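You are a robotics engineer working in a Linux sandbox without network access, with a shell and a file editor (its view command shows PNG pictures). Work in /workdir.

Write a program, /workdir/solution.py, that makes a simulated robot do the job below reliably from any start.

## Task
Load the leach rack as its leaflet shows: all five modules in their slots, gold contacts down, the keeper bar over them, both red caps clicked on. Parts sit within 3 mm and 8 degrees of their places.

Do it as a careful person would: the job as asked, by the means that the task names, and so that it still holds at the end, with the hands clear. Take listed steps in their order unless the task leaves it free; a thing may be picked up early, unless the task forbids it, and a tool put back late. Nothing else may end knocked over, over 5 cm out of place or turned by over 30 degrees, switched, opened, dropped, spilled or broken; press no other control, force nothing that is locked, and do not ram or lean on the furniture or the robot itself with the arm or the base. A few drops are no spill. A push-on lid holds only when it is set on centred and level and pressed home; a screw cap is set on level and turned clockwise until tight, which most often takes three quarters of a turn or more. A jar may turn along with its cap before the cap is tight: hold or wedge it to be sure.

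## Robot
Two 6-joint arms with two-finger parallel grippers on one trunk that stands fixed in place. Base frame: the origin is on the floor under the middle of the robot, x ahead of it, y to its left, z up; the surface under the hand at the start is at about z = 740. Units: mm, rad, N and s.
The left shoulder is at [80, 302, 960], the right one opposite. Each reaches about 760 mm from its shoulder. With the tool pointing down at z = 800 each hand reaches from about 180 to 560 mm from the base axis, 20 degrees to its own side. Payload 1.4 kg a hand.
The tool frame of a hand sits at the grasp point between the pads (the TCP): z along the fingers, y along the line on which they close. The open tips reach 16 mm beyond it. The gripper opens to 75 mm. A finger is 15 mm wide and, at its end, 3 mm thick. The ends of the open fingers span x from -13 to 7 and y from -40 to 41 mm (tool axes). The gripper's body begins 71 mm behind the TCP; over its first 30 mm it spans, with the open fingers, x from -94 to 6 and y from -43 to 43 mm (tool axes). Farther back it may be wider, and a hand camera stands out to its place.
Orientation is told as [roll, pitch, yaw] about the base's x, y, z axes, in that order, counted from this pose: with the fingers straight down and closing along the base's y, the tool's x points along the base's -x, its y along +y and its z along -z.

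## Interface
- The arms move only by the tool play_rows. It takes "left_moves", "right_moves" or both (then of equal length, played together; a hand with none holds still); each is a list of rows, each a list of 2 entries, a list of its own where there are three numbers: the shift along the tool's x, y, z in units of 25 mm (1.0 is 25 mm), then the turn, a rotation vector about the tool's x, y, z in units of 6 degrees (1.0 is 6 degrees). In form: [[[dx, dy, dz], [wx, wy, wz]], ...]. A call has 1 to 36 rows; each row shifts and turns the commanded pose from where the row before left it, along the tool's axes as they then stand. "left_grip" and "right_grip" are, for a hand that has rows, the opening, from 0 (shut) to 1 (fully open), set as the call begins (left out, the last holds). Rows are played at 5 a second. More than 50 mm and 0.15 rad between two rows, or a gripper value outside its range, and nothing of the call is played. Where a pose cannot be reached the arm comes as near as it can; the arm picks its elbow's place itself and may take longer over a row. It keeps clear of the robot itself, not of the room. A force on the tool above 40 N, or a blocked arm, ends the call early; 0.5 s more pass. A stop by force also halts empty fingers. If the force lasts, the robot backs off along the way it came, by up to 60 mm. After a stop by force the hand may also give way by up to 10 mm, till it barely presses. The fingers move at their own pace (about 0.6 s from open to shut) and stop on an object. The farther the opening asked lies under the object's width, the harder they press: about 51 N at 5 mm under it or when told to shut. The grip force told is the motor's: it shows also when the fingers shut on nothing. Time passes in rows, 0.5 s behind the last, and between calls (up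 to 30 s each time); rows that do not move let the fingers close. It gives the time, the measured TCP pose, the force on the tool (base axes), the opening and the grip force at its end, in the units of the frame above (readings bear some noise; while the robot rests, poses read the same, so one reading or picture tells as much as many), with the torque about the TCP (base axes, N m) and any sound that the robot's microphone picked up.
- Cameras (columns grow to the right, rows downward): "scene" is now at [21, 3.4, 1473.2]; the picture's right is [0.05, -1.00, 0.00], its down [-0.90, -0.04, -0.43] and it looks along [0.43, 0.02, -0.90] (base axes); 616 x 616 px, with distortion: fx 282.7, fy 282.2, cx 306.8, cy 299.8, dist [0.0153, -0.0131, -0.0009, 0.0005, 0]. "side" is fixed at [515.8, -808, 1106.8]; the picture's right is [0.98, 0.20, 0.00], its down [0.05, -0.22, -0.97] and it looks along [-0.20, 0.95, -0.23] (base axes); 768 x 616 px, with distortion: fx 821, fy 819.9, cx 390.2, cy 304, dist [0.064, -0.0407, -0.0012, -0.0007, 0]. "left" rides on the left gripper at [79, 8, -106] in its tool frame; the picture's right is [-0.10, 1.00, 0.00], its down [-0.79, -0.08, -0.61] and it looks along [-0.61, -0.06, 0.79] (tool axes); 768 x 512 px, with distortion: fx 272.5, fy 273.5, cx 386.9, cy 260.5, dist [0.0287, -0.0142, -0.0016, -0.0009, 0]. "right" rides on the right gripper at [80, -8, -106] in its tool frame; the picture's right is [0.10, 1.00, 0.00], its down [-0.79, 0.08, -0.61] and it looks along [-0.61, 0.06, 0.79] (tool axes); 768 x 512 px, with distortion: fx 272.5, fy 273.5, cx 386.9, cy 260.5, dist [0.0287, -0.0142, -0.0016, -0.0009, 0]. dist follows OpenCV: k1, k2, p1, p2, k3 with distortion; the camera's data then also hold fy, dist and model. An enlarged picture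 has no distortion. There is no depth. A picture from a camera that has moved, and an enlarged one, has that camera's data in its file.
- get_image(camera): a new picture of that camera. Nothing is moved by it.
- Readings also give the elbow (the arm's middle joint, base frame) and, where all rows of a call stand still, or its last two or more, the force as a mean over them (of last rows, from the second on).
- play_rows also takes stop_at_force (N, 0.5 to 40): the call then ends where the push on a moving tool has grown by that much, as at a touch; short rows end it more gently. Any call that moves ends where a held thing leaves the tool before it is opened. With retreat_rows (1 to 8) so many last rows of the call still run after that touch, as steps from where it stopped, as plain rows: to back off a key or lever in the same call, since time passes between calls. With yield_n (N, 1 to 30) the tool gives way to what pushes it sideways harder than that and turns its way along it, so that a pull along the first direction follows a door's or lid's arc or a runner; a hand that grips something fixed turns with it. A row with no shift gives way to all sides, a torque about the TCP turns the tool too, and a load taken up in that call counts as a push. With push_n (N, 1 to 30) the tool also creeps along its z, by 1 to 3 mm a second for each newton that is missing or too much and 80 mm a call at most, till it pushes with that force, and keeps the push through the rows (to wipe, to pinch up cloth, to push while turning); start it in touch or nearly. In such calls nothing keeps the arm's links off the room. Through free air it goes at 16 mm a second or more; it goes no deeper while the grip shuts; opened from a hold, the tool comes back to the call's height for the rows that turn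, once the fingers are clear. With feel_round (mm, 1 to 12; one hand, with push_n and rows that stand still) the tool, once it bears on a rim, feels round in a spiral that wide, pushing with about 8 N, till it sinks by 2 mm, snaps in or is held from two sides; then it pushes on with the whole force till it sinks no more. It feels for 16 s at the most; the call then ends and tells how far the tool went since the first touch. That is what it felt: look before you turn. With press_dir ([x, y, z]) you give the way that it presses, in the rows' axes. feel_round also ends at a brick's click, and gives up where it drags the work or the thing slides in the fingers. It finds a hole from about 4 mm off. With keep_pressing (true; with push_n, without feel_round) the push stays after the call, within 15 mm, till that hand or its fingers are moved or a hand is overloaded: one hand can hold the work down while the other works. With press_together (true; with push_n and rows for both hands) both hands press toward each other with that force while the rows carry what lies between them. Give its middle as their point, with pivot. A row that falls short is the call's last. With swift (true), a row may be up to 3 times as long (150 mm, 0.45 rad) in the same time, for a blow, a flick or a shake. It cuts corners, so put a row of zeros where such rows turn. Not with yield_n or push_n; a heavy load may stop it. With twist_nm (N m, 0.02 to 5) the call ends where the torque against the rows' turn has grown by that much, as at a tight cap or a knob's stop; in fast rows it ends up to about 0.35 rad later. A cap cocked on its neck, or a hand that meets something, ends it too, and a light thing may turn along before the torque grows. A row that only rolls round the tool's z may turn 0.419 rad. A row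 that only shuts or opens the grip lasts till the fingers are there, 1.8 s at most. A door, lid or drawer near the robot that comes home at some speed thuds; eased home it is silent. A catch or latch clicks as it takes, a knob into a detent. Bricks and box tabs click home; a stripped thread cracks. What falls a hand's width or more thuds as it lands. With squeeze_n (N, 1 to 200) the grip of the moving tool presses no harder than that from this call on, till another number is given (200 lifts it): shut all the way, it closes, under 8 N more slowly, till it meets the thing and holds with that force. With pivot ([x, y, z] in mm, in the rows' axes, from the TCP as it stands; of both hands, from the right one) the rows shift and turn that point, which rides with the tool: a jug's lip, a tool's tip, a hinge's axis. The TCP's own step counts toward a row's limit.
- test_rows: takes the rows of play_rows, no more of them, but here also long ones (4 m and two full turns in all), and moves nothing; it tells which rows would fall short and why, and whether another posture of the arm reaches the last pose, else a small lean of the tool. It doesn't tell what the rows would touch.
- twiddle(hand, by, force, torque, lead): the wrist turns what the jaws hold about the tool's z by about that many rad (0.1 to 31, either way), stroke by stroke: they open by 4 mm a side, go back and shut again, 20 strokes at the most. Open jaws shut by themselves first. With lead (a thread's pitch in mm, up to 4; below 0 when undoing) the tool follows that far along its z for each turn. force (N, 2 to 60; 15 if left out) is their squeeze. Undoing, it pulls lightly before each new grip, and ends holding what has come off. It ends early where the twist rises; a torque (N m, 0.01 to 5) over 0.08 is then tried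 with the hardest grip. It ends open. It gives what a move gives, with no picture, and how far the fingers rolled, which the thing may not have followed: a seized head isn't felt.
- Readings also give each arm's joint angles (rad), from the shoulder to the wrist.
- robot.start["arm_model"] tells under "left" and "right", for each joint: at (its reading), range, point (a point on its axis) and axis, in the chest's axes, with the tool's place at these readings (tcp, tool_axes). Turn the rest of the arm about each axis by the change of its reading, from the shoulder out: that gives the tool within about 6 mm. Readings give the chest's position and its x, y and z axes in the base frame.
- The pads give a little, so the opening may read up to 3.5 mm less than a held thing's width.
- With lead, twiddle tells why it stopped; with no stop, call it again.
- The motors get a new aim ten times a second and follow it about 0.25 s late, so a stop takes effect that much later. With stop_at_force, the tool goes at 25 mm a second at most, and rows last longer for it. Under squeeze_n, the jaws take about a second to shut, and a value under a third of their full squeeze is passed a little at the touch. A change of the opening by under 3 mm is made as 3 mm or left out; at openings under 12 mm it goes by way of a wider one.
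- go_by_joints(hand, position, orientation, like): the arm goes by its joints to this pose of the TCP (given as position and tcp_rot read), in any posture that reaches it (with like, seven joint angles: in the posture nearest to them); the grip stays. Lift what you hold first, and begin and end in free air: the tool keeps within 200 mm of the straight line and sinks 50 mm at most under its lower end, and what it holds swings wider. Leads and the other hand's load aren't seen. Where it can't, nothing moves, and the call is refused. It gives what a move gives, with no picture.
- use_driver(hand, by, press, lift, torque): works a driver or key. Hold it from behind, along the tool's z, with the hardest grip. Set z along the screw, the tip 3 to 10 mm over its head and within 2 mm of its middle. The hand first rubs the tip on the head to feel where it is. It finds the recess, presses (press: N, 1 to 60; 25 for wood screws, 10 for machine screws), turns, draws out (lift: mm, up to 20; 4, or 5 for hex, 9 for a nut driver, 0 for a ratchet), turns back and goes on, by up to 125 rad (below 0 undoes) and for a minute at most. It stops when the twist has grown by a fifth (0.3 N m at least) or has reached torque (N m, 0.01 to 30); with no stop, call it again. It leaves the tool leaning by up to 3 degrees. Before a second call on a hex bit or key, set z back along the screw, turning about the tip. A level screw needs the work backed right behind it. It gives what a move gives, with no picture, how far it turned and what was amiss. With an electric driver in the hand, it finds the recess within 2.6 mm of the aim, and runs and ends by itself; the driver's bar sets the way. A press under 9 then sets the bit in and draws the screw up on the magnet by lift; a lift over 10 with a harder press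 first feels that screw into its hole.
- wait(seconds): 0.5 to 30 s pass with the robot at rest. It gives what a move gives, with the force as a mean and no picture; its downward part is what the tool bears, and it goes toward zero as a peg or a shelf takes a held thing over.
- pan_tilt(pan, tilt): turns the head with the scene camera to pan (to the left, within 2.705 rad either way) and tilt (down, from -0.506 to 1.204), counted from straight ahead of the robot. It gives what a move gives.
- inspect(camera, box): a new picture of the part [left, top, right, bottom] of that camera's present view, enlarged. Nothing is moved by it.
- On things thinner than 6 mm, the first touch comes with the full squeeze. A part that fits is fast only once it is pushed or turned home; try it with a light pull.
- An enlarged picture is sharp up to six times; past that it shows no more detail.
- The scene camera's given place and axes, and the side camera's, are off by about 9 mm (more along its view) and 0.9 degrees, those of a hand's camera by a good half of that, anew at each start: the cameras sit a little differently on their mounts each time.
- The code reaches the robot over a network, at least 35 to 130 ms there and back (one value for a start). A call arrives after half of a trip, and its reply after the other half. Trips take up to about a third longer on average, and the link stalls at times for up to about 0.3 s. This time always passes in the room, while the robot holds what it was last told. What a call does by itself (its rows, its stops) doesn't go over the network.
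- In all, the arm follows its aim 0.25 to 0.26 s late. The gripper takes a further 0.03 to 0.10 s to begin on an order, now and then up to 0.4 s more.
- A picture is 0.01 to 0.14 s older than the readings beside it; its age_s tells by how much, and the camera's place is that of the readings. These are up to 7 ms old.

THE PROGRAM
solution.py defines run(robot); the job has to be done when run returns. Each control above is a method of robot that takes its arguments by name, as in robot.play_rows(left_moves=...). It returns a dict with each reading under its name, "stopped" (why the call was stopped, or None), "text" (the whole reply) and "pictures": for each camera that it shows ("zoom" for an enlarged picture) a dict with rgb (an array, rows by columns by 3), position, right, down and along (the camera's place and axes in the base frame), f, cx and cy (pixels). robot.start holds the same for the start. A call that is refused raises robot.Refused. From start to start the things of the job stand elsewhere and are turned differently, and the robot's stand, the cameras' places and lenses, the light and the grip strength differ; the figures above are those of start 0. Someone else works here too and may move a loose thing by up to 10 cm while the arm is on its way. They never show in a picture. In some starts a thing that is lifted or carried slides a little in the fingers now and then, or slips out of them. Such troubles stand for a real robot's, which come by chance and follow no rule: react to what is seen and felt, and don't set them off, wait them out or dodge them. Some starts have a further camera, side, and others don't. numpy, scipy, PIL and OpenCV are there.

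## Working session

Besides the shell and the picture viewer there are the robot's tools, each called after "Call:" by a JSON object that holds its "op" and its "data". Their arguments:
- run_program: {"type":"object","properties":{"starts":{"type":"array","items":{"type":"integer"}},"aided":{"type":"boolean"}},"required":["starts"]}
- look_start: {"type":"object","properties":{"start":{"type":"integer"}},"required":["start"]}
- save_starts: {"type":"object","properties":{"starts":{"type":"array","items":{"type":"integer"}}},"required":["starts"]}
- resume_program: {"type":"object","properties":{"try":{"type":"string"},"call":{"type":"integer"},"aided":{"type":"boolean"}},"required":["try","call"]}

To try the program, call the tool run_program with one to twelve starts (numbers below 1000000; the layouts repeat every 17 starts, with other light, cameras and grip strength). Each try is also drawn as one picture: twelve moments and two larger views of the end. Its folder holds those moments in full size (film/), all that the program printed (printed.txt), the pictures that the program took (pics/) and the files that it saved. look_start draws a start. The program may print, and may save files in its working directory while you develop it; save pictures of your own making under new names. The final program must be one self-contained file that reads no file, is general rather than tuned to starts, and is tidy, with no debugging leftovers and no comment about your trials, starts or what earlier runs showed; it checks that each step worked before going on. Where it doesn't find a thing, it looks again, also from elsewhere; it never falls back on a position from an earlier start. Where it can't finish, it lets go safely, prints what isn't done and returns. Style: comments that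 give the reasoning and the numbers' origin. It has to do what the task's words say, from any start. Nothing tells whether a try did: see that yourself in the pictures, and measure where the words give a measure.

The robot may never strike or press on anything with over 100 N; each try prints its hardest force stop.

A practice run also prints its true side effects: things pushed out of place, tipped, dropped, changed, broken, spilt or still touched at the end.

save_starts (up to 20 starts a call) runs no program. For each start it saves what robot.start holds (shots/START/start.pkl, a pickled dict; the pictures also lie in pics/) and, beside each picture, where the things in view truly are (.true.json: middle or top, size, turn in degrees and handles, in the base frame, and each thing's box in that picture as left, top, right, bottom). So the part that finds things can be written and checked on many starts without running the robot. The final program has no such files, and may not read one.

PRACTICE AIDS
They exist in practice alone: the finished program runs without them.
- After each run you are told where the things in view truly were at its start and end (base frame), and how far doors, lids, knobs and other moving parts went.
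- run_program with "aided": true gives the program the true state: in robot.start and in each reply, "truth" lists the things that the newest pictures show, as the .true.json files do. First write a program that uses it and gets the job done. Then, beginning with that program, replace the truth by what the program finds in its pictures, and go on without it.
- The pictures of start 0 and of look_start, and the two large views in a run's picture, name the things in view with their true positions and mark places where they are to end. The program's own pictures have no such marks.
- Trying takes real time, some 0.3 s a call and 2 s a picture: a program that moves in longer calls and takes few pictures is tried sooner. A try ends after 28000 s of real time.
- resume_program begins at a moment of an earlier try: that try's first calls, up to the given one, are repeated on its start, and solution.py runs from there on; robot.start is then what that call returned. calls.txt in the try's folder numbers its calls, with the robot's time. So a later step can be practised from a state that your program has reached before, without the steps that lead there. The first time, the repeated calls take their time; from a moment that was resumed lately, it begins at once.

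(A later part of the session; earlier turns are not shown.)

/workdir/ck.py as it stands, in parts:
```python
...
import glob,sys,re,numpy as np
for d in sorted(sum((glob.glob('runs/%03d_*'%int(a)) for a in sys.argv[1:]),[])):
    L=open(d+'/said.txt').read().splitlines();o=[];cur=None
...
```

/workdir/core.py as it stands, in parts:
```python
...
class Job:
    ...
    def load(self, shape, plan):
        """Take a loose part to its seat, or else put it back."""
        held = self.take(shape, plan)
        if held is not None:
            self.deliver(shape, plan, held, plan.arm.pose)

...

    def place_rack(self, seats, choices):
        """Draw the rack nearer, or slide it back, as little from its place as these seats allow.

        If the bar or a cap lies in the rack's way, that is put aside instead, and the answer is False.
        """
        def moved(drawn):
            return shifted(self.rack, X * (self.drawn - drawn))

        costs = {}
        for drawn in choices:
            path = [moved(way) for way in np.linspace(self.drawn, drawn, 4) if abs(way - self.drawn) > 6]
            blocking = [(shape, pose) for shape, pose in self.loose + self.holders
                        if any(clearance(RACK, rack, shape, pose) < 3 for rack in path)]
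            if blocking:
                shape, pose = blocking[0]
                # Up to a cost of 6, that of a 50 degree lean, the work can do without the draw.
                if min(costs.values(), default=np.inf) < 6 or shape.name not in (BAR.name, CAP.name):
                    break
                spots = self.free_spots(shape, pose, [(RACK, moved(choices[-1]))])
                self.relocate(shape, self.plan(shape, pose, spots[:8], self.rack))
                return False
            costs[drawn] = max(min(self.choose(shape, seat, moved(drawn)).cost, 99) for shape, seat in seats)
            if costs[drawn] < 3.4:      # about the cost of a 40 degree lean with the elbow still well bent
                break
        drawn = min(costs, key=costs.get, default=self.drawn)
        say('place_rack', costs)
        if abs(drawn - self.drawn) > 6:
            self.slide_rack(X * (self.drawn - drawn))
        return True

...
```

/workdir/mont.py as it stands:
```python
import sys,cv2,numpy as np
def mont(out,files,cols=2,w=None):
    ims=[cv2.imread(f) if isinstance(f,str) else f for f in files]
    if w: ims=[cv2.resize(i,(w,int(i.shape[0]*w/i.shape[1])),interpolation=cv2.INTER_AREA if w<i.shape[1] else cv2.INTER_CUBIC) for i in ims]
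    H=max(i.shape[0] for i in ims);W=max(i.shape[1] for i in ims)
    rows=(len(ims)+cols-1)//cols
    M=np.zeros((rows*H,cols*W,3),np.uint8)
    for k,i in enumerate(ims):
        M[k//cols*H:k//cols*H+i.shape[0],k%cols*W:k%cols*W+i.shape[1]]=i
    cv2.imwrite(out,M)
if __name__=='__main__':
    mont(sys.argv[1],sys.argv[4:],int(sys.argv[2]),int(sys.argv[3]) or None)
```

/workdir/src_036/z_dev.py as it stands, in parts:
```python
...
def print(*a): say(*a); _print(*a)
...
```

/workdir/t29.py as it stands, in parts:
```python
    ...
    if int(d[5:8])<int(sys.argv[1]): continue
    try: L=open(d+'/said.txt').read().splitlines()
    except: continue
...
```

Call:
{"op": "run_program", "data": {"starts": [901,903,905]}}

```text
start 901: the program ran to its end; ended at 275 s after 176 calls; force stops 0; side effects: none; picture: runs/037_start901/film.png
truly, at the start (base frame, mm): scrap module middle [390.0, 205.0, 764.0], turned 0.0 degrees; laptop scrap module middle [430.0, -60.0, 763.0], turned 0.0 degrees; scrap module middle [390.0, 250.0, 764.0], turned 0.0 degrees; laptop scrap module middle [430.0, -105.0, 763.0], turned 0.0 degrees; scrap module middle [390.0, 295.0, 764.0], turned 0.0 degrees; keeper bar middle [275.0, -80.0, 762.0], turned -7.0 degrees; post cap middle [358.0, -68.0, 756.0], turned 126.0 degrees; post cap middle [308.0, 134.0, 757.0], turned 171.0 degrees; folded scrub top middle [409.0, -374.0, 769.0], turned -89.0 degrees; folded scrub top middle [426.0, -369.0, 749.0], turned -91.0 degrees; rack kit board middle [390.0, 70.0, 749.0], turned -90.0 degrees; leach rack middle [420.0, 70.0, 776.0], turned -90.0 degrees; blue scrub top middle [420.0, 535.0, 758.0], its own corners (two of the hem, then the upper outer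 ends) [[337.0, 731.0, 742.0], [204.0, 380.0, 741.0], [512.0, 314.0, 741.0], [481.0, 813.0, 747.0]], the middle of its top edge [535.0, 536.0, 752.0], 38% lying open
truly, at the end (base frame, mm): scrap module middle [464.0, 71.0, 771.0], turned -90.0 degrees; laptop scrap module middle [427.0, -14.0, 761.0], turned -15.0 degrees; scrap module middle [420.0, 70.0, 771.0], turned -90.0 degrees; laptop scrap module middle [442.0, 71.0, 771.0], turned -90.0 degrees; scrap module middle [376.0, 70.0, 771.0], turned -90.0 degrees; keeper bar middle [275.0, -80.0, 762.0], turned -7.0 degrees; post cap middle [358.0, -68.0, 756.0], turned 126.0 degrees; post cap middle [308.0, 134.0, 757.0], turned 171.0 degrees; folded scrub top middle [409.0, -374.0, 769.0], turned -89.0 degrees; blue scrub top middle [420.0, 535.0, 758.0], its own corners (two of the hem, then the upper outer ends) [[337.0, 731.0, 742.0], [204.0, 380.0, 741.0], [512.0, 314.0, 741.0], [481.0, 813.0, 747.0]], the middle of its top edge [535.0, 536.0, 752.0], 38% lying open; folded scrub top middle [426.0, -369.0, 749.0], turned -91.0 degrees; rack kit board middle [390.0, 70.0, 749.0], turned -90.0 degrees; leach rack middle [420.0, 70.0, 776.0], turned -90.0 degrees
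Trying again: dropped.
Trying again: dropped.
Trying again: no short module is within reach.
Trying again: no short module is within reach.
Trying again: no short module is within reach.
Trying again: no short module is within reach.
Trying again: no short module is within reach.
Trying again: no short module is within reach.
Not finished: no short module is within reach. Not in place: 1 x short module, 1 x keeper bar, 2 x cap

start 903: the program ran to its end; ended at 293 s after 172 calls; force stops 0; side effects: none; picture: runs/037_start903/film.png
truly, at the start (base frame, mm): scrap module middle [440.0, 105.0, 764.0], turned 0.0 degrees; laptop scrap module middle [480.0, -160.0, 763.0], turned 0.0 degrees; scrap module middle [440.0, 150.0, 764.0], turned 0.0 degrees; laptop scrap module middle [480.0, -205.0, 763.0], turned 0.0 degrees; scrap module middle [440.0, 195.0, 764.0], turned 0.0 degrees; keeper bar middle [470.0, -262.0, 762.0], turned -90.0 degrees; post cap middle [355.0, 33.0, 757.0], turned 178.0 degrees; post cap middle [321.0, -119.0, 756.0], turned 122.0 degrees; rack kit board middle [440.0, -30.0, 749.0], turned -90.0 degrees; leach rack middle [470.0, -30.0, 776.0], turned -90.0 degrees; blue scrub top middle [470.0, 435.0, 758.0], its own corners (two of the hem, then the upper outer ends) [[387.0, 631.0, 742.0], [254.0, 280.0, 741.0], [563.0, 214.0, 741.0], [531.0, 713.0, 747.0]], the middle of its top edge [585.0, 435.0, 752.0], 38% lying open
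truly, at the end (base frame, mm): scrap module middle [514.0, -30.0, 771.0], turned 90.0 degrees; laptop scrap module middle [492.0, -30.0, 771.0], turned 90.0 degrees; scrap module middle [470.0, -31.0, 771.0], turned -90.0 degrees; laptop scrap module middle [448.0, -31.0, 771.0], turned 90.0 degrees; scrap module middle [426.0, -30.0, 771.0], turned -90.0 degrees; keeper bar middle [470.0, -262.0, 762.0], turned -90.0 degrees; post cap middle [355.0, 33.0, 757.0], turned 178.0 degrees; post cap middle [321.0, -119.0, 756.0], turned 122.0 degrees; folded scrub top middle [459.0, -474.0, 769.0], turned -89.0 degrees; folded scrub top middle [476.0, -469.0, 749.0], turned -91.0 degrees; blue scrub top middle [470.0, 435.0, 758.0], its own corners (two of the hem, then the upper outer ends) [[387.0, 631.0, 742.0], [254.0, 280.0, 741.0], [563.0, 214.0, 741.0], [531.0, 713.0, 747.0]], the middle of its top edge [585.0, 435.0, 752.0], 38% lying open
Trying again: dropped.
Trying again: dropped.
tion.py", line 1622, in run
    job.work()
    ~~~~~~~~^^
  File "solution.py", line 1609, in work
    self.next_step()
    ~~~~~~~~~~~~~~^^
  File "solution.py", line 1659, in _ns2
    if len(self.seated) >= STOP_AT: raise SystemError('enough')
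                                    ^^^^^^^^^^^^^^^^^^^^^^^^^^^
SystemError: enough

start 905: the program ran to its end; ended at 329 s after 182 calls; force stops 0; side effects: none; picture: runs/037_start905/film.png
truly, at the start (base frame, mm): scrap module middle [440.0, 155.0, 764.0], turned 0.0 degrees; laptop scrap module middle [480.0, -110.0, 763.0], turned 0.0 degrees; scrap module middle [440.0, 200.0, 764.0], turned 0.0 degrees; laptop scrap module middle [480.0, -155.0, 763.0], turned 0.0 degrees; scrap module middle [440.0, 245.0, 764.0], turned 0.0 degrees; keeper bar middle [440.0, -208.0, 762.0], turned 86.0 degrees; post cap middle [402.0, -157.0, 756.0], turned 174.0 degrees; post cap middle [308.0, -21.0, 756.0], turned 44.0 degrees; folded scrub top middle [459.0, -424.0, 769.0], turned -89.0 degrees; folded scrub top middle [476.0, -419.0, 749.0], turned -91.0 degrees; rack kit board middle [440.0, 20.0, 749.0], turned -90.0 degrees; leach rack middle [470.0, 20.0, 776.0], turned -90.0 degrees; blue scrub top middle [470.0, 485.0, 758.0], its own corners (two of the hem, then the upper outer ends) [[387.0, 681.0, 742.0], [254.0, 330.0, 741.0], [562.0, 264.0, 741.0], [531.0, 763.0, 747.0]], the middle of its top edge [585.0, 486.0, 752.0], 38% lying open
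truly, at the end (base frame, mm): scrap module middle [426.0, 20.0, 771.0], turned -90.0 degrees; laptop scrap module middle [492.0, 21.0, 771.0], turned 90.0 degrees; scrap module middle [514.0, 20.0, 771.0], turned -90.0 degrees; laptop scrap module middle [476.0, -130.0, 755.0], turned 2.0 degrees; scrap module middle [470.0, 20.0, 771.0], turned -90.0 degrees; keeper bar middle [440.0, -208.0, 762.0], turned 86.0 degrees; post cap middle [402.0, -157.0, 756.0], turned 174.0 degrees; post cap middle [308.0, -21.0, 756.0], turned 44.0 degrees; folded scrub top middle [459.0, -424.0, 769.0], turned -89.0 degrees; folded scrub top middle [476.0, -419.0, 749.0], turned -91.0 degrees; blue scrub top middle [470.0, 485.0, 758.0], its own corners (two of the hem, then the upper outer ends) [[387.0, 681.0, 742.0], [254.0, 330.0, 741.0], [562.0, 264.0, 741.0], [531.0, 763.0, 747.0]], the middle of its top edge [585.0, 486.0, 752.0], 38% lying open
Trying again: dropped.
Trying again: dropped.
Trying again: no short module is within reach.
Trying again: no short module is within reach.
Trying again: no short module is within reach.
Trying again: no short module is within reach.
Trying again: no short module is within reach.
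Trying again: no short module is within reach.
Not finished: no short module is within reach. Not in place: 1 x short module, 1 x keeper bar, 2 x cap
```

```bash
cd /workdir && cat > dr.py <<'E'
# summary of the drop experiments of a run
import sys,glob,re
for d in sorted(glob.glob('runs/%03d_*'%int(sys.argv[1]))):
    if len(sys.argv)>2 and not any(d.endswith('t'+s) for s in sys.argv[2:]): continue
    print('==',d[5:]);on=False;seen=set()
    for l in open(d+'/said.txt'):
        l=l.rstrip()
        if l.startswith('DROP'): on=True
        if not on or l.startswith(('Trying','  hover','   measure','  check','  down','survey','place_rack')) or 'dropped' in l: continue
        if l.startswith('      spot'):
            w=l.split()
            if 'True' not in l or float(w[5])<.5: continue
        k=re.sub(r'[-\d.]+','',l)
        if l.startswith(('TROUBLE','plan_h','      spot')) and (k,round(sum(map(float,re.findall(r'-?\d+\.\d',l)))/8)) in seen: continue
        seen.add((k,round(sum(map(float,re.findall(r'-?\d+\.\d',l)))/8)))
        if l.startswith(('tion.py','    ~','  File','    job','    self','    if','Sys','        ')): continue
        print(re.sub(r' +',' ',l)[:130])
E
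python dr.py 37 903 905
```

```text
== 037_start903
DROP 92 long module 3 18
 spot 98 long module True 0.98 [472.2 -43.2 755.2 19.4 18.8 86.8]
 spot 98 long module True 0.98 [516.2 -43.2 754.9 -18.2 18.7 -90.1]
long module left 0.91 [440. 185. 747.] lean 22 [-4.1 0. 33. ] 28 yaws -1 -90 2
 take 100 60 [0.7 -1.7 61.0 0.3 0.0 -0.2] [0.97 0.97] [-0.8 0.9 -0.0 -0.4 -0.0 0.2]
 take 102 0 [1.3 0.1 0.2 -0.2 -0.2 -0.1] [0.7 0.97 0.51] [-1.3 0.9 0.0 -0.3 -0.0 0.2]
short module right 0.9 [ 471. -172. 747.] lean 22 [-4.1 0. 33. ] 28 yaws -2 90 2
 take 119 60 [-1.3 1.2 59.5 -0.6 0.0 0.3] [0.92 0.92] [1.3 -0.8 0.2 0.6 -0.0 -0.3]
 take 121 0 [2.6 -1.1 -0.1 0.0 -0.1 0.0] [0.63 0.95 0.62] [-1.1 -0.7 -0.1 0.7 -0.0 -0.4]
 take 123 0 [-0.7 -0.5 0.1 -0.0 0.3 -0.0] [0.62 0.99 0.66] [-0.7 -0.6 -0.3 0.9 -0.0 -0.3]
short module right 0.64 [ 469. -217. 747.] lean 12 [-3.7 0. 32.6] 28 yaws -2 90 2
 take 140 60 [0.6 3.5 61.3 -0.4 -0.3 0.3] [0.95 0.95] [1.0 -2.4 0.1 0.4 -0.0 -0.2]
 take 142 0 [0.0 -0.1 -0.4 -0.2 -0.1 -0.1] [0.66 0.93 0.49] [2.4 -2.4 0.6 0.4 0.0 -0.1]
DROP 146 short module 2 18
 spot 152 long module True 1.0 [428.3 -41.2 755.4 20.2 19.5 86.7]
short module right 0.66 [ 474. -218. 747.] lean 12 [-3.7 0. 32.6] 28 yaws 1 90 2
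 take 154 60 [3.1 1.6 60.7 -0.1 -0.2 3.7] [0.66 0.65] [-2.0 -0.9 -0.1 0.3 0.0 -3.7]
 take 156 0 [0.6 -1.2 -0.6 0.7 0.2 0.3] [0.59 0.64 0.47] [-1.0 -1.0 0.0 -0.2 0.0 -4.1]
 slid 1

== 037_start905
DROP 45 long module 9 21
 spot 50 long module True 0.99 [478.3 123.7 748.0 0.4 0.4 -21.4]
long module left 1.83 [442. 189. 748.] lean 32 [-4.4 0. 32.9] 28 yaws -2 -90 2
 take 53 60 [0.8 -1.0 59.7 0.1 0.2 -0.2] [0.65 0.66] [-1.0 -0.2 -0.0 -0.3 -0.0 0.3]
 take 55 0 [2.2 -0.1 0.8 0.0 -0.1 -0.1] [0.53 0.64 0.54] [-3.8 -0.0 -0.6 -0.3 -0.0 0.3]
long module left 0.85 [444. 234. 748.] lean 22 [-4.1 0. 33. ] 28 yaws -2 -90 2
 take 72 60 [5.4 0.3 60.6 0.4 0.2 -0.0] [0.72 0.7 ] [-4.3 -0.5 -0.2 -0.4 -0.0 -0.1]
 take 74 0 [0.6 0.0 0.9 0.1 -0.3 -0.2] [0.54 0.74 0.53] [-4.0 -0.6 -0.5 -0.5 -0.0 0.1]
plan_handover 4 s 3.5 [478.3 123.7 748.0 0.4 0.4 -21.4]
long module left 3.55 [478. 124. 748.] lean 12 [-3.7 0. 22.6] 40 yaws -21 8 1
 near [0.99] [-2.0 -0.3 -1.8 0.1 0.5 -0.0]
 take 94 60 [1.2 1.0 62.5 0.1 -0.8 0.3] [0.99 0.99] [-2.0 -0.5 -1.6 -0.2 0.6 -0.2]
 take 96 0 [0.1 -0.2 -0.2 0.3 1.3 0.2] [0.9 0.82 0.98] [-2.0 -0.8 -1.2 -0.4 -0.7 -0.1]
 sunk [1.1 -0.1 5.4 -0.4 1.1 -0.2] [-0.2, -0.8, 4.3]
 opening 28.8
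long module right 1.36 [407. 6. 871.] lean 22 [-48.1 0. 33. ] 28 yaws 19 90 2
 take 102 60 [-3.6 15.8 59.0 0.5 -1.2 0.2] [0.79 0.7 ] [1.3 0.9 1.0 -0.4 1.0 -0.4]
 take 104 0 [4.5 -0.0 -1.0 -1.6 0.3 -0.2] [0.77 0.54 0.82] [-2.1 2.0 1.5 1.0 0.7 -0.5]
 take 106 0 [0.8 0.2 -1.2 -0.0 0.9 -0.2] [0.81 0.57 0.82] [-1.5 1.9 1.4 1.0 0.1 -0.5]
 opening 2.2
short module right 1.11 [ 471. -123. 748.] lean 22 [-4.1 0. 33. ] 28 yaws -2 90 2
 take 127 60 [-1.1 -0.3 60.9 -0.5 -0.1 0.4] [0.93 0.93] [-0.1 0.2 0.0 0.5 -0.0 -0.2]
 take 129 0 [-0.6 1.2 0.9 0.3 0.0 0.2] [0.91 0.93 0.54] [0.6 0.1 0.1 0.3 -0.0 -0.4]
short module right 0.84 [ 469. -168. 748.] lean 22 [-4.1 0. 33. ] 28 yaws -2 90 2
 take 146 60 [0.7 1.3 59.5 -0.3 0.1 0.3] [0.95 0.95] [-0.8 -0.3 -0.1 0.2 -0.0 -0.2]
 take 148 0 [0.5 0.1 -1.3 0.1 0.3 0.0] [0.83 0.99 0.53] [-1.1 -0.4 0.0 0.1 0.0 -0.3]
DROP 152 short module 6 19
 spot 156 short module True 0.98 [467.9 -142.8 748.4 16.7 -2.9 0.7]
 spot 158 long module True 0.98 [429.7 9.5 756.4 20.1 19.3 86.2]
 spot 158 long module True 0.98 [474.0 7.8 756.0 19.0 18.3 86.4]
 spot 158 long module True 1.0 [517.7 5.8 755.8 -17.9 18.7 -90.7]
plan_handover 2 s inf [467.8 -142.8 748.3 17.2 -3.0 0.7]
TROUBLE 158 no short module is within reach
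Not finished: no short module is within reach. Not in place: 1 x short module, 1 x keeper bar, 2 x cap
```

```bash
cd /workdir && python dr.py 37 901 | grep -v " take " ; cat > dp.py <<'E'
# head pictures after each drop
import sys,glob,pickle,re,cv2,numpy as np
from mont import mont
ims=[]
for d in sorted(glob.glob('runs/%03d_*'%int(sys.argv[1]))):
    if len(sys.argv)>2 and not any(d.endswith('t'+s) for s in sys.argv[2:]): continue
    L=pickle.load(open(d+'/log.pkl','rb'))['calls']
    for l in open(d+'/said.txt'):
        if l.startswith('DROP'):
            k=int(l.split()[1]);left=l.split()[2]=='long'
            z=[c[2]['pictures']['zoom']['rgb'] for c in L[k:k+14] if c[0]=='inspect' and c[1]['camera']=='scene']
            if len(z)<3: continue
            im=np.ascontiguousarray(z[2 if left else 1][:,:,::-1]);cv2.putText(im,d[-4:]+' '+str(k),(5,30),0,1,(0,0,255),2);ims.append(im)
mont('v/a.png',ims,min(4,len(ims)),330)
E
python dp.py 37
```

```text
== 037_start901
DROP 63 long module 3 18
 spot 69 long module True 1.0 [484.1 89.0 756.2 19.2 19.8 90.5]
long module left 0.53 [395. 263. 748.] lean 12 [-3.7 0. 32.6] 28 yaws 2 -90 2
long module left 0.69 [394. 308. 748.] lean 12 [-3.7 0. 32.6] 28 yaws 2 -90 2
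short module left 0.98 [449. -46. 748.] lean 22 [-4.1 0. 33. ] 28 yaws 2 -90 2
DROP 121 short module 9 25
 spot 127 long module True 0.98 [396.2 85.7 756.5 -21.1 20.3 -86.1]
 spot 127 long module True 0.96 [440.2 86.8 756.3 -20.3 19.6 -86.3]
short module left 1.6 [447. -91. 748.] lean 32 [-4.4 0. 32.9] 28 yaws 2 -90 2
 slid 1
TROUBLE 152 no short module is within reach
 spot 156 short module True 0.94 [461.4 88.7 755.3 -19.5 -20.0 90.4]
 spot 164 long module True 0.75 [389.2 88.5 750.5 -20.8 -21.5 91.1]
Not finished: no short module is within reach. Not in place: 1 x short module, 1 x keeper bar, 2 x cap
```

View /workdir/v/a.png

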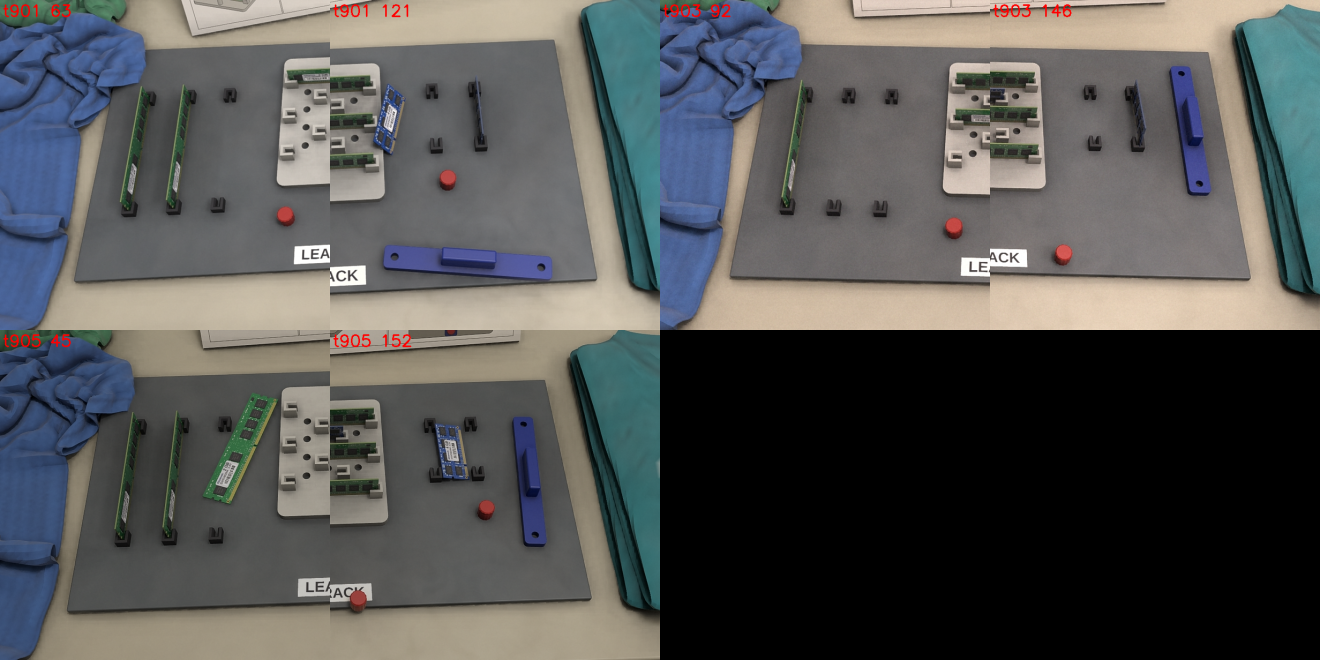

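```bash
cd /workdir && ls && wc -l src/*.py && cat mk.sh final.sh e_drop.py
```

```text
a1.py
a2.py
a3.py
a4.py
a5.py
a6.py
a7.py
a8.py
caps.pkl
ck.py
core.py
dp.py
dr.py
dv.py
dv2.py
e1.py
e2.py
e3.py
e4.py
e5.py
e6.py
e7.py
e8.py
e9.py
e_block.py
e_drop.py
e_lim.py
e_mv.py
e_nudge.py
e_scrub.py
e_sp.py
ed.py
explib.py
final.py
final.sh
final_030.py
final_035.py
fing.pkl
id.npy
idp.npy
ims.pkl
kin.py
lay.py
mk.sh
mont.py
o.txt
o1.txt
o2.txt
pics
reach.py
runs
sf.py
shots
solution.py
solution_dev029.py
src
src_018
src_021
src_028
src_029
src_033
src_036
st.py
start0
t1.py
t10.py
t11.py
t12.py
t13.py
t14.py
t15.py
t16.py
t17.py
t18.py
t19.py
t2.py
t20.py
t21.py
t22.py
t23.py
t24.py
t25.py
t26.py
t27.py
t28.py
t29.py
t3.py
t30.py
t31.py
t32.py
t33.py
t34.py
t35.py
t36.py
t37.py
t38.py
t39.py
t4.py
t5.py
t6.py
t7.py
t8.py
t9.py
ta.py
unused.py
v
v1.py
v2.py
v3.py
   91 src/a_base.py
  282 src/b2_shape.py
  141 src/b_view.py
  254 src/c_arm.py
  861 src/d_job.py
   52 src/z_dev.py
 1681 total
cd /workdir; cat src/a_base.py src/b_view.py src/b2_shape.py src/c_arm.py src/d_job.py > core.py; cat core.py $1 src/z_dev.py > solution.py; python -c "import solution"
cd /workdir; cat src/a_base.py src/b_view.py src/b2_shape.py src/c_arm.py src/d_job.py | grep -v "say(" > final.py; python -c "import final"

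import time as _time
_seat = Job.seat
DROPS = {}
def _seat2(self, shape, plan, held):
    st = self.head.link.robot.start
    rng = DROPS.setdefault('rng', np.random.default_rng(int(abs(st['left_position'][0] * 10 + st['right_position'][1] * 1000))))
    todo = DROPS.setdefault('todo', WHICH(rng))
    if len(self.seated) in todo:
        todo.remove(len(self.seated))
        arm = plan.arm
        path = arm.crossing(arm.angles(self.rack @ plan.seat @ frame(Z * 64) @ inverse(held)), self.travel_height)
        n = int(rng.integers(2, min(len(path) - 1, 10)))
        arm.follow(path[:n])
        arm.follow(path[n:n + 3], opening=HANDLING[shape].width + 8)
        r = self.head.link.call('get_image', camera='scene')
        say('DROP', len(_Rec.log), shape.name, n, len(path))
        arm.grip(0)
        raise Trouble('dropped')
    return _seat(self, shape, plan, held)
Job.seat = _seat2
_ph = Job.plan_handover
def _ph2(self, shape, pose, seat):
    t = _time.process_time(); p = _ph(self, shape, pose, seat)
    say('plan_handover', round(_time.process_time() - t), 's', round(p.cost, 1), dg(gap(np.eye(4), pose)))
    return p
Job.plan_handover = _ph2
_ns = Job.next_step
def _ns2(self):
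    if len(self.seated) >= STOP_AT: raise SystemError('enough')
    _ns(self)
Job.next_step = _ns2
WHICH = lambda rng: [int(rng.integers(0, 3)), int(rng.integers(3, 5))]
STOP_AT = 5
```

```bash
cd /workdir && cat src/d_job.py | sed -n 1,420p
```

```text
# ---------------------------------------------------------------- finding things

def blobs(shape, view, z):
    """Level poses at height z for each whole patch of the shape's tint that has about its length."""
    image = view.tinted(shape.tint)
    scale = view.scale(view.on_plane(view.size / 2, z))[0]
    poses = []
    for threshold, thinnest in shape.patches:
        mask = cv2.morphologyEx((image > threshold).astype(np.uint8), cv2.MORPH_CLOSE, disc(4 * scale))
        mask = cv2.morphologyEx(mask, cv2.MORPH_OPEN, disc(thinnest * scale))
        for contour in cv2.findContours(mask, cv2.RETR_LIST, cv2.CHAIN_APPROX_NONE)[0]:
            if len(contour) < shape.size[0] * scale or not view.inside(contour[:, 0], 0).all():
                continue
            ground = view.on_plane(contour[:, 0], z + shape.corners[:, 2].mean())
            middle, (length, width), angle = cv2.minAreaRect(ground[:, :2].astype(np.float32))
            if width > length:
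                length, width, angle = width, length, angle + 90
            # Seen at a slant, a thing's height adds to both its length and its width.
            extra = 1.3 * shape.size[2] + 6
            if 0.7 * shape.size[0] < length < shape.size[0] + extra and width < shape.size[1] + extra:
                if all(np.hypot(*(pose[:2, 3] - middle)) > 3 for pose in poses):
                    poses.append(level([*middle, z], angle * DEG))
    return poses


def disc(width):
    return cv2.getStructuringElement(cv2.MORPH_ELLIPSE, (int(width) | 1,) * 2)


def settle(shape, pose, view, others, span, doubt):
    """Search within span mm of the pose, coarsely and then finely, and fit the best place."""
    start = pose
    while True:
        step = max(span / 8, 0.8)
        turn = step / shape.size[0] * 2
        turns = {} if shape.round else {"yaw": (min(4 * turn, 0.25), min(turn, 0.06))}
        start = search(shape, start, view, others, grid(x=(span, step), y=(span, step), **turns), step)
        if step < 1.6:
            return Fit(shape, pose, doubt, [view], others, start)
        span = 2.5 * step


def best_of(fits):
    return max(fits, key=lambda fit: sum(fit.share))


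def has_its_colour(shape, pose, view, others):
    """Whether the thing's tint shows just inside its outline; chips and labels may hide most of it."""
    points = 0.85 * shape.outline(view, pose, others)[0] + 0.15 * shape.corners.mean(0)
    return np.percentile(sample(view.tinted(shape.tint), view.pixels(apply(pose, points))), 75) > shape.patches[0][0]


def end_face(view, middle, axis):
    """Of a cap's end with this middle and axis: whether it has the dark hole, and how uneven it looks."""
    first = unit(np.cross(axis, view.eye - middle) + 1e-6)
    angles = np.arange(32)[:, None] * np.pi / 16
    ring = np.cos(angles) * first + np.sin(angles) * np.cross(axis, first)
    soft = cv2.GaussianBlur(view.rgb, (0, 0), 0.7)
    hole, face = (np.vstack([sample(soft, view.pixels(middle + radius * ring)) for radius in radii])
                  for radii in ([1.8], [4.4, 5.2, 6]))      # the hole's radius is 3 mm, the face's 7
    colour = np.median(face, 0)
    return np.median(hole[:, 0]) < 0.8 * colour[0], np.abs(face - colour).mean() / max(colour[0], 1)


def cap_fits(pose, view, others):
    """A cap near this pose, fitted as standing and as lying on its side."""
    doubt = spread([4, 4, 1.5], [0.5, 0.5, 20])
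    return (Fit(CAP, pose, doubt, [view], others),
            best_of(Fit(CAP_ON_SIDE, pose @ level([0, 0, 0], turn * DEG), doubt, [view], others)
                    for turn in range(-90, 90, 30)))


def cap_attitude(pose, view, others):
    """How a cap lies, from a close view: its shape, its pose, and the share of its outline found.

    Seen along its axis from half above, a lying cap has a standing one's outline. But its ends are
    smooth, to about 2 %, while its fluted side is uneven by 5 % and more.
    """
    standing, lying = cap_fits(pose, view, others)
    hole_up, top = end_face(view, apply(standing.pose, 2 * CAP_MIDDLE), Z)
    middle, axis = apply(lying.pose, CAP_MIDDLE), lying.pose[:3, 0]
    facing = unit(view.eye - middle) @ axis
    hole, end = end_face(view, middle + 8 * np.sign(facing) * axis, axis)
    end_seen = abs(facing) > 0.4
    say('     attitude', np.round([standing.share[0], top, hole_up, lying.share[0], end, hole, facing], 2))
    if standing.share[0] - 6 * top > lying.share[0] - 6 * min(end, 0.1) + 0.3 * (hole and end_seen):
        return CAP_HOLE_UP if hole_up else CAP, standing.pose, standing.share[0]
    flipped = end_seen and hole == (facing > 0)
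    return CAP_ON_SIDE, lying.pose @ level([0, 0, 0], np.pi * flipped), lying.share[0]


def fallen_fit(shape, pose, view, others):
    """A fallen module near this pose. It may rest aslant on something, and its gold edge tells which way it lies."""
    def gold(fit):
        edge = apply(fit.pose @ UPRIGHT, np.linspace(-0.4, 0.4, 40)[:, None] * shape.size[0] * X + Z * 1.7)
        colour = sample(view.rgb, view.pixels(edge))
        return np.mean(colour[:, 0] - colour[:, 2])

    doubt = spread([8, 8, 6], [15, 6, 8])
    best = best_of(settle(shape, pose @ frame(rotation=rot(X * roll * DEG)), view, others, 8, doubt)
                   for roll in (0, -25, 25))
    return max(best, Fit(shape, best.pose @ level([0, 0, 0], np.pi), doubt, [view], others), key=gold)


# ---------------------------------------------------------------- the job

# The leaflet's steps in their order, as poses in the rack's frame. Within a step the far seat,
# which is the hardest to reach, gets the first choice of the parts.
SEATS = ([(LONG, level([x, 0, 0], 90 * DEG)) for x in LONG_SLOTS[::-1]]
         + [(SHORT, level([x, 0, 0], 90 * DEG)) for x in SHORT_SLOTS[::-1]]
         + [(BAR, level([0, 0, SHOULDER_Z], 0))]
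         + [(CAP, level([side * POST_X, 0, SHOULDER_Z + 8], 0)) for side in (1, -1)])
MODULES = len(LONG_SLOTS + SHORT_SLOTS)

# How each thing is handled: the width gripped, the opening to let it go, how far it sinks from
# first touch, and its grips, the best first. A grip is the height of the fingertips over the
# thing's origin, the pads' distance from its middle, and the opening with which they come down.
Handling = collections.namedtuple("Handling", "width free sink grips")
HANDLING = {LONG: Handling(3, 13, SOCKET_Z, [(16, 0, 28), (16, 22, 28), (16, 44, 28), (16, 0, 15)]),
            SHORT: Handling(3, 13, SOCKET_Z, [(16, 0, 28), (16, 16, 28), (16, 0, 15)]),
            LONG_FLAT: Handling(30, 44, 9, [(6, offset, 40) for offset in (0, -20, 20, -45, 45)]),
            SHORT_FLAT: Handling(30, 44, 9, [(6, offset, 40) for offset in (-20, 20)]),
            BAR: Handling(12, 28, PIN_TIP_Z - SHOULDER_Z, [(12, 0, 38), (12, 14, 38), (17, 0, 26)]),
            CAP: Handling(15.6, 28, PIN_TIP_Z - SHOULDER_Z - 8,
                          [(5, 0, 36), (5, 0, 27), (9.5, 0, 36), (9.5, 0, 27)]),
            CAP_ON_SIDE: Handling(15.6, 32, 0, [(3.5, 0, 36), (3.5, 0, 27)]),
            CAP_HOLE_UP: Handling(15.6, 32, 0, [(3.5, 0, 36), (3.5, 0, 27)]),
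            RACK: Handling(12, 36, 0, [(18, POST_X, 36), (22, POST_X, 28)])}
# At -12 degrees a push on the fingertips hardly loads the wrist. Past -50 the hand camera, and
# past 35 the fingers' backs, come down to the height of the fingertips.
LEANS = (-12, -22, -32, 0, 15, -42, -50, 35)
# In the tool frame: the middle of the fingers' ends, and that of the part of the pads that grips.
TIP, PAD = np.array([0.5, 0, 15.5]), np.array([-3, 0, 3.5])
Plan = collections.namedtuple("Plan", "cost arm pose seat grasp opening")
NO_PLAN = Plan(np.inf, *[None] * 5)
STANDING = spread([4, 4, 0.01], [0.01, 0.01, 2])    # the doubt about a rack that can only have slid


def grasp_of(tip, lean, offset):
    """The tool in a part's frame, its camera toward -x, with the lowest corner of the fingers at height tip."""
    turn = pointing_down(0, lean)
    return frame([-offset - turn[0] @ PAD, 0, tip + 6.5 * abs(np.sin(lean)) - turn[2] @ TIP], turn)


def turned(shape, pose):
    """The poses in which the part looks the same."""
    return [pose @ level([0, 0, 0], 2 * np.pi * k / shape.ways) for k in range(shape.ways)]


def between_pads(held):
    """The held pose after the pads have laid the part's y axis along their own."""
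    across = held[:3, 1] * np.sign(held[1, 1])
    turn = rot(np.cross(across, Y)) @ held[:3, :3]
    middle = apply(held, Z * 15) * [1, 0, 1]
    return frame(middle - turn @ Z * 15, turn)


def ends_off(shape, place, pose):
    """How far the two ends of a part at this pose lie from those of its place, in the place's axes."""
    ends = np.outer([-1, 1], X) * (0 if shape.round else shape.size[0] / 2)
    return apply(inverse(place) @ pose, ends) - ends


def holds(arm, shape):
    """Whether the shut fingers have the part between them; the pads give by about 1 mm."""
    return HANDLING[shape].width / 2 - 0.5 < arm.opening < HANDLING[shape].width + 2


def cheapest(plans):
    return min(plans, key=lambda plan: plan.cost, default=NO_PLAN)


class Job:
    def __init__(self, robot):
        link = Link(robot)
        self.sounds = link.sounds
        self.arms = [Arm(link, side) for side in ("left", "right")]
        self.head = Head(link)
        self.rack = self.board = None
        self.loose = []         # (shape, pose) of the parts that lie about
        self.seated = []        # (shape, pose in the rack's frame)
        self.holders = []       # (shape, pose) of the blocks in which the modules stood
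        self.failed = []        # tool poses of grips that came to nothing
        self.vacant = []        # (name, pose) where a close look did not show the part after all
        self.busy = {}          # the hand, as (shape, pose), of an arm that holds a part out to the other
        self.drawn = 0          # how far the rack has been drawn toward the robot

    # ------------------------------------------------------------ getting to know the place

    @property
    def travel_height(self):
        """A module hangs 33 mm under the TCP, and the bar's handle stands 59 mm over the plate."""
        return (PLATE_Z if self.rack is None else self.rack[2, 3]) + 108

    def park(self, arm):
        """Beside the board and well over the things there, out of the scene camera's way."""
        goal = frame([290, arm.sign * 440, 960], pointing_down(arm.sign * 20 * DEG, 0))
        if apart(arm.pose, goal) > 30:
            arm.follow(arm.crossing(arm.angles(goal), self.travel_height + 20))
        arm.get_in_step()

    def search_rack(self, middle, doubt):
        """The rack's pose by the scene camera, from pictures round this point."""
        for x, y in itertools.product((0, -130, 130), (0, 200, -200)):
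            view = self.head.picture(square(middle + [x, y, 0], 220))
            for pose in blobs(RACK, view, middle[2]):
                close = self.head.picture(square(pose[:3, 3], 110))
                fit = best_of(settle(RACK, way, close, self.surroundings(way)[1:1 + len(self.seated)], 10, doubt)
                              for way in (pose, pose @ level([0, 0, 0], 90 * DEG)))
                if fit.share[0] > 0.7:
                    return max(turned(RACK, fit.pose), key=lambda pose: pose[0, 0])
        raise Trouble("the rack is not to be seen")

    def viewpoint(self, arm, point, yaws, leans, distance):
        """The first of these tool poses in reach from which the hand camera has a free view of the point."""
        for yaw, lean in itertools.product(yaws, leans):
            turn = pointing_down(arm.sign * yaw * DEG, lean * DEG)
            # The view is free from the picture's top down to the fingertips, 33 degrees off the tool's z.
            goal = frame(point - turn @ (arm.mount[:3, 3] + distance * (rot(-Y * 19 * DEG) @ Z)), turn)
            goal[2, 3] = max(goal[2, 3], self.rack[2, 3] + 90)
            if self.strain(arm, goal, FULL_OPENING, []) < np.inf:
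                return goal
        return None

    def calibrate(self, ahead):
        """Find the joints' offsets, the cameras' true poses and the rack's, from looks at the rack."""
        for arm in self.arms:
            self.park(arm)
        self.head.error = np.eye(4)
        self.head.turn_to(ahead)
        by_head = self.search_rack(ahead, spread(15, 2))
        # The scene camera errs most along its view, so the table's height is the better guess there.
        spot = self.head.lens.on_plane(self.head.lens.pixels(by_head[:3, 3]), PLATE_Z)[0]
        self.rack = guess = level(spot, yaw_of(by_head))
        sights = []
        for arm in self.arms:
            self.sight_rack(arm, guess, sights)
            self.park(arm)

        def misfit(x):
            moved = nudged(self.head.lens.pose, x) @ inverse(self.head.lens.pose) @ by_head
            return np.r_[gap(self.rack, moved) / spread([0.2, 0.2, 0.7], [0.3, 0.3, 0.1]),
                         x / spread([10, 10, 20], 1)]

        self.head.error = nudged(np.eye(4), least_squares(misfit, np.zeros(6)).x)
        view = self.head.picture(square(self.rack[:3, 3], 105))
        fit = settle(RACK, self.rack, view, [], 10, STANDING)
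        if fit.share[0] < 0.6 or np.hypot(*gap(self.rack, fit.pose)[:2]) > 3:
            raise Trouble("the rack was moved while the hand cameras measured it")
        board = self.rack @ frame(-Z * 8)
        view = self.head.picture(square(board[:3, 3], 330))
        doubt = spread([50, 50, 0.1], [0.01, 0.01, 10])
        self.board = best_of(settle(BOARD, board @ frame([x, y, 0]), view, [], 24, doubt)
                             for x, y in itertools.product((-40, 0, 40), repeat=2)).pose

    def sight_rack(self, arm, guess, sights):
        """Look at the rack from postures like those of the work, and adjust after each look."""
        views, before = [], len(sights)
        for yaw, leans, distance in ((0, (-5, -20, -35), 270), (-45, (0, -15, -30, -40), 240),
                                     (-90, (-10, -25, -40), 230), (-75, (-35, -45), 200),
                                     (-20, (-35, -45), 200), (30, (-15, -30, -40), 230)):
            goal = self.viewpoint(arm, self.rack[:3, 3], [yaw], leans, distance)
            if goal is None:
                continue
            arm.approach(goal, height=self.travel_height + 20, opening=FULL_OPENING)
            view = arm.picture()
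            views.append(view)
            if len(views) == 1:
                arm.mount = find_mount(arm.side, views)
                view.pose = arm.pose @ arm.mount
            for rise in (0, -20, 20):
                fit = settle(RACK, shifted(self.rack, Z * rise), view, [], 45, spread(20, 5))
                fit = Fit(RACK, fit.pose, spread(20, 5), [view], reaches=(6, 3, 3, 1.5, 0.8, 0.8))
                if fit.share[0] > 0.8:
                    sights.append((arm, arm.motors, inverse(view.pose) @ fit.pose))
                    self.adjust(guess, sights)
                    break
        if len(sights) - before < 2:
            raise Trouble(f"the {arm.side} hand's camera does not make out the rack")
        arm.mount = find_mount(arm.side, views)
        self.adjust(guess, sights)

    def adjust(self, guess, sights):
        """Set the joints' offsets and the rack's pose so that all sights of it agree."""
        middles = {arm: arm.angles(frame([400, arm.sign * 150, 820], pointing_down(0, 0))) for arm in self.arms}

        def unpack(x):
            return dict(zip(self.arms, (x[:6], x[6:12]))), level(guess[:3, 3] + x[12:15], yaw_of(guess) + x[15])

        def misfit(x):
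            offsets, rack = unpack(x)
            off = [gap(rack, arm.chain.pose(q + offsets[arm]) @ arm.mount @ seen) for arm, q, seen in sights]
            # The offsets may turn the tool by degrees, but they shift it by some millimetres only.
            shifts = [gap(arm.chain.pose(q), arm.chain.pose(q + offsets[arm]))[:3] for arm, q in middles.items()]
            return np.r_[np.ravel(off / spread(0.7, 0.2)), np.ravel(shifts) / 5,
                         x[:12] / 0.06, x[12:] / [15, 15, 10, 0.02]]

        offsets, self.rack = unpack(least_squares(misfit, np.zeros(16), x_scale="jac").x)
        for arm in self.arms:
            arm.offsets = offsets[arm]

    @property
    def ground(self):
        return (BOARD, self.board), (TABLE, self.board)

    def floor(self, point):
        """The height of what a thing at this place would stand on."""
        for shape, pose in ((RACK, self.rack), (BOARD, self.board)):
            if np.all(np.abs(apply(inverse(pose), point)[:2]) < shape.size[:2] / 2):
                return pose[2, 3]
        return self.board[2, 3] - 8

    def surroundings(self, rack=None, without=None):
        """All that is known to stand about, as (shape, pose): first the rack, then what it holds."""
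        rack = self.rack if rack is None else rack
        things = [(RACK, rack)] + [(shape, rack @ seat) for shape, seat in self.seated]
        return things + [(shape, pose) for shape, pose in self.loose if pose is not without] + self.holders

    def spot_parts(self, view):
        """What looks like a loose part in this view, as (share of its outline found, shape, pose)."""
        fixed = self.surroundings()[:1 + len(self.seated)]
        for shape in (BAR, CAP, LONG, SHORT, *FALLEN):
            for pose in blobs(shape, view, self.board[2, 3]):
                floor = self.floor(pose[:3, 3])
                if shape in HOLDERS and floor >= self.rack[2, 3]:
                    continue        # a module that stands on the rack is a seated one
                pose[:3, 3] = view.on_plane(view.pixels(pose[:3, 3]), floor)[0]
                others = fixed + ([(HOLDERS[shape], pose)] if shape in HOLDERS else [])
                doubt = spread([8, 8, 0.7], [5, 5, 8] if shape is BAR else [0.5, 0.5, 8])
                fit = (fallen_fit(shape, pose, view, others) if shape in FALLEN
                       else settle(shape, pose, view, others, 8, doubt))
                if shape is BAR and fit.share[0] < 0.7:     # across the board's 8 mm edge it lies aslant
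                    fit = best_of([fit] + [settle(shape, pose @ frame(rotation=rot(X * roll * DEG)),
                                                  view, others, 8, doubt) for roll in (-7, 7)])
                # How a cap lies is told from near by; here any attitude will do.
                share = (best_of(cap_fits(fit.pose, view, others)) if shape is CAP else fit).share[0]
                whole = view.inside(view.pixels(apply(fit.pose, shape.corners))).all()
                # The leaflet stands behind the board, and its drawings match up to 3/4 of an outline.
                behind = apply(inverse(self.board), pose[:3, 3])[0] > BOARD.size[0] / 2
                if shape.name != CAP.name: say('      spot', len(_Rec.log), shape.name, shape in FALLEN, round(share, 2), dg(gap(np.eye(4), fit.pose)))
                share -= 0.1 * (shape in FALLEN)        # from the side, a standing module looks much like a flat one
                if whole and share > (0.82 if behind or shape is CAP else 0.55):
                    yield share, shape, fit.pose

    def sift(self, finds, wanted):
        """The best finds for the parts wanted; the long ones first, as a piece of the bar may pass for a module."""
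        kept, seated = [], self.surroundings()[1:1 + len(self.seated)]
        for _, shape, pose in sorted(finds, key=lambda find: (-find[1].size[0], -find[0])):
            needed = sum(kind.name == shape.name for kind, _ in kept) < wanted.count(FALLEN.get(shape, shape))
            refuted = any(name == shape.name and apart(pose, place) < 10 for name, place in self.vacant)
            if needed and not refuted and all(apart(pose, place) > 14 and clearance(shape, pose, kind, place) > 0
                                              for kind, place in kept + seated):
                kept.append((shape, pose))
        return kept

    def views_of_table(self):
        """Pictures of the board, then of the table round it, then the same places from the hands."""
        near = [(0, -180), (0, 180), (0, 0)]
        far = list(itertools.product((-110, 110), (-90, 90, -270, 270)))
        between = list(itertools.product((-110, 110), (0, -180, 180)))     # so that one picture has the whole bar
        for x, y in near + far + between:
            yield self.head.picture(square(apply(self.board, [x, y, 0]), 150))
        for x, y in sorted(far, key=lambda tile: (tile[1] > 0, tile[0], tile[1])):
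            arm, other = self.arms if y > 0 else self.arms[::-1]
            point = apply(self.board, [x, y, 0])
            goal = self.viewpoint(arm, point, (0, -45, -90), (-5, -20, -35), 260)
            if goal is not None:
                self.park(other)
                arm.approach(goal, height=self.travel_height + 20, opening=FULL_OPENING)
                yield arm.picture()

    def survey(self, wanted):
        """Look over the whole board, and go on looking while fewer parts are known than wanted lists."""
        self.loose, finds = [], []
        for number, view in enumerate(self.views_of_table()):
            finds += self.spot_parts(view)
            self.loose = self.sift(finds, wanted)
            if number >= 2 and self.knows(wanted):
                break
        for shape, pose in self.loose:
            if shape in HOLDERS and all(apart(pose, known) > 20 for _, known in self.holders):
                self.holders.append((HOLDERS[shape], pose))
        say('survey', number, [(shape.name, pose[:3, 3].round()) for shape, pose in self.loose])
        for arm in self.arms:
            self.park(arm)

    def knows(self, wanted):
        have = collections.Counter(shape.name for shape, _ in self.loose)
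        return not collections.Counter(shape.name for shape in wanted) - have

    def take_stock(self):
        """With the hands out of the way, see where the rack stands and how many seats are filled."""
        for arm in self.arms:
            self.park(arm)
        view = self.head.picture(square(self.rack[:3, 3] + Z * 20, 105))
        fit = settle(RACK, self.rack, view, self.surroundings()[1:], 10, STANDING)
        if fit.share[0] > 0.6:
            self.rack = fit.pose
        else:       # someone has given it a new place
            self.rack, self.drawn = self.search_rack(self.rack[:3, 3], STANDING * 3), 0
            view = self.head.picture(square(self.rack[:3, 3] + Z * 20, 105))
        expected = SEATS[:len(self.seated) + 1]
        self.seated = []
        for number, (shape, seat) in enumerate(expected):
            others = [(RACK, self.rack)] + [(kind, self.rack @ at) for kind, at in expected if at is not seat]
            doubt = {CAP: spread([0.3, 0.3, 3], 0.5), BAR: spread([0.7, 0.7, 3], 0.5)}.get(
                shape, spread([3, 0.5, 3], [1, 3, 0.5]))
            fit = Fit(shape, self.rack @ seat, doubt, [view], others)
            rise = ends_off(shape, self.rack @ seat, fit.pose)[:, 2].max()
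            if seat is expected[-1][1]: say('  check', len(_Rec.log), shape.name, rise.round(1), np.round(fit.share, 2))
            if fit.share[0] < 0.4 or not has_its_colour(shape, fit.pose, view, others):
                break
            # A cap that has not clicked stands 1.8 mm high; the picture alone must be sure of less.
            unheard = shape is CAP and self.sounds["snap"] - self.sounds["pop"] < number - MODULES
            if rise > (0.7 if unheard else 5 if shape is BAR else 3):
                self.loose = [(shape, fit.pose)] + [pair for pair in self.loose if pair[0].name != shape.name]
                break
            self.seated.append((shape, seat))
```

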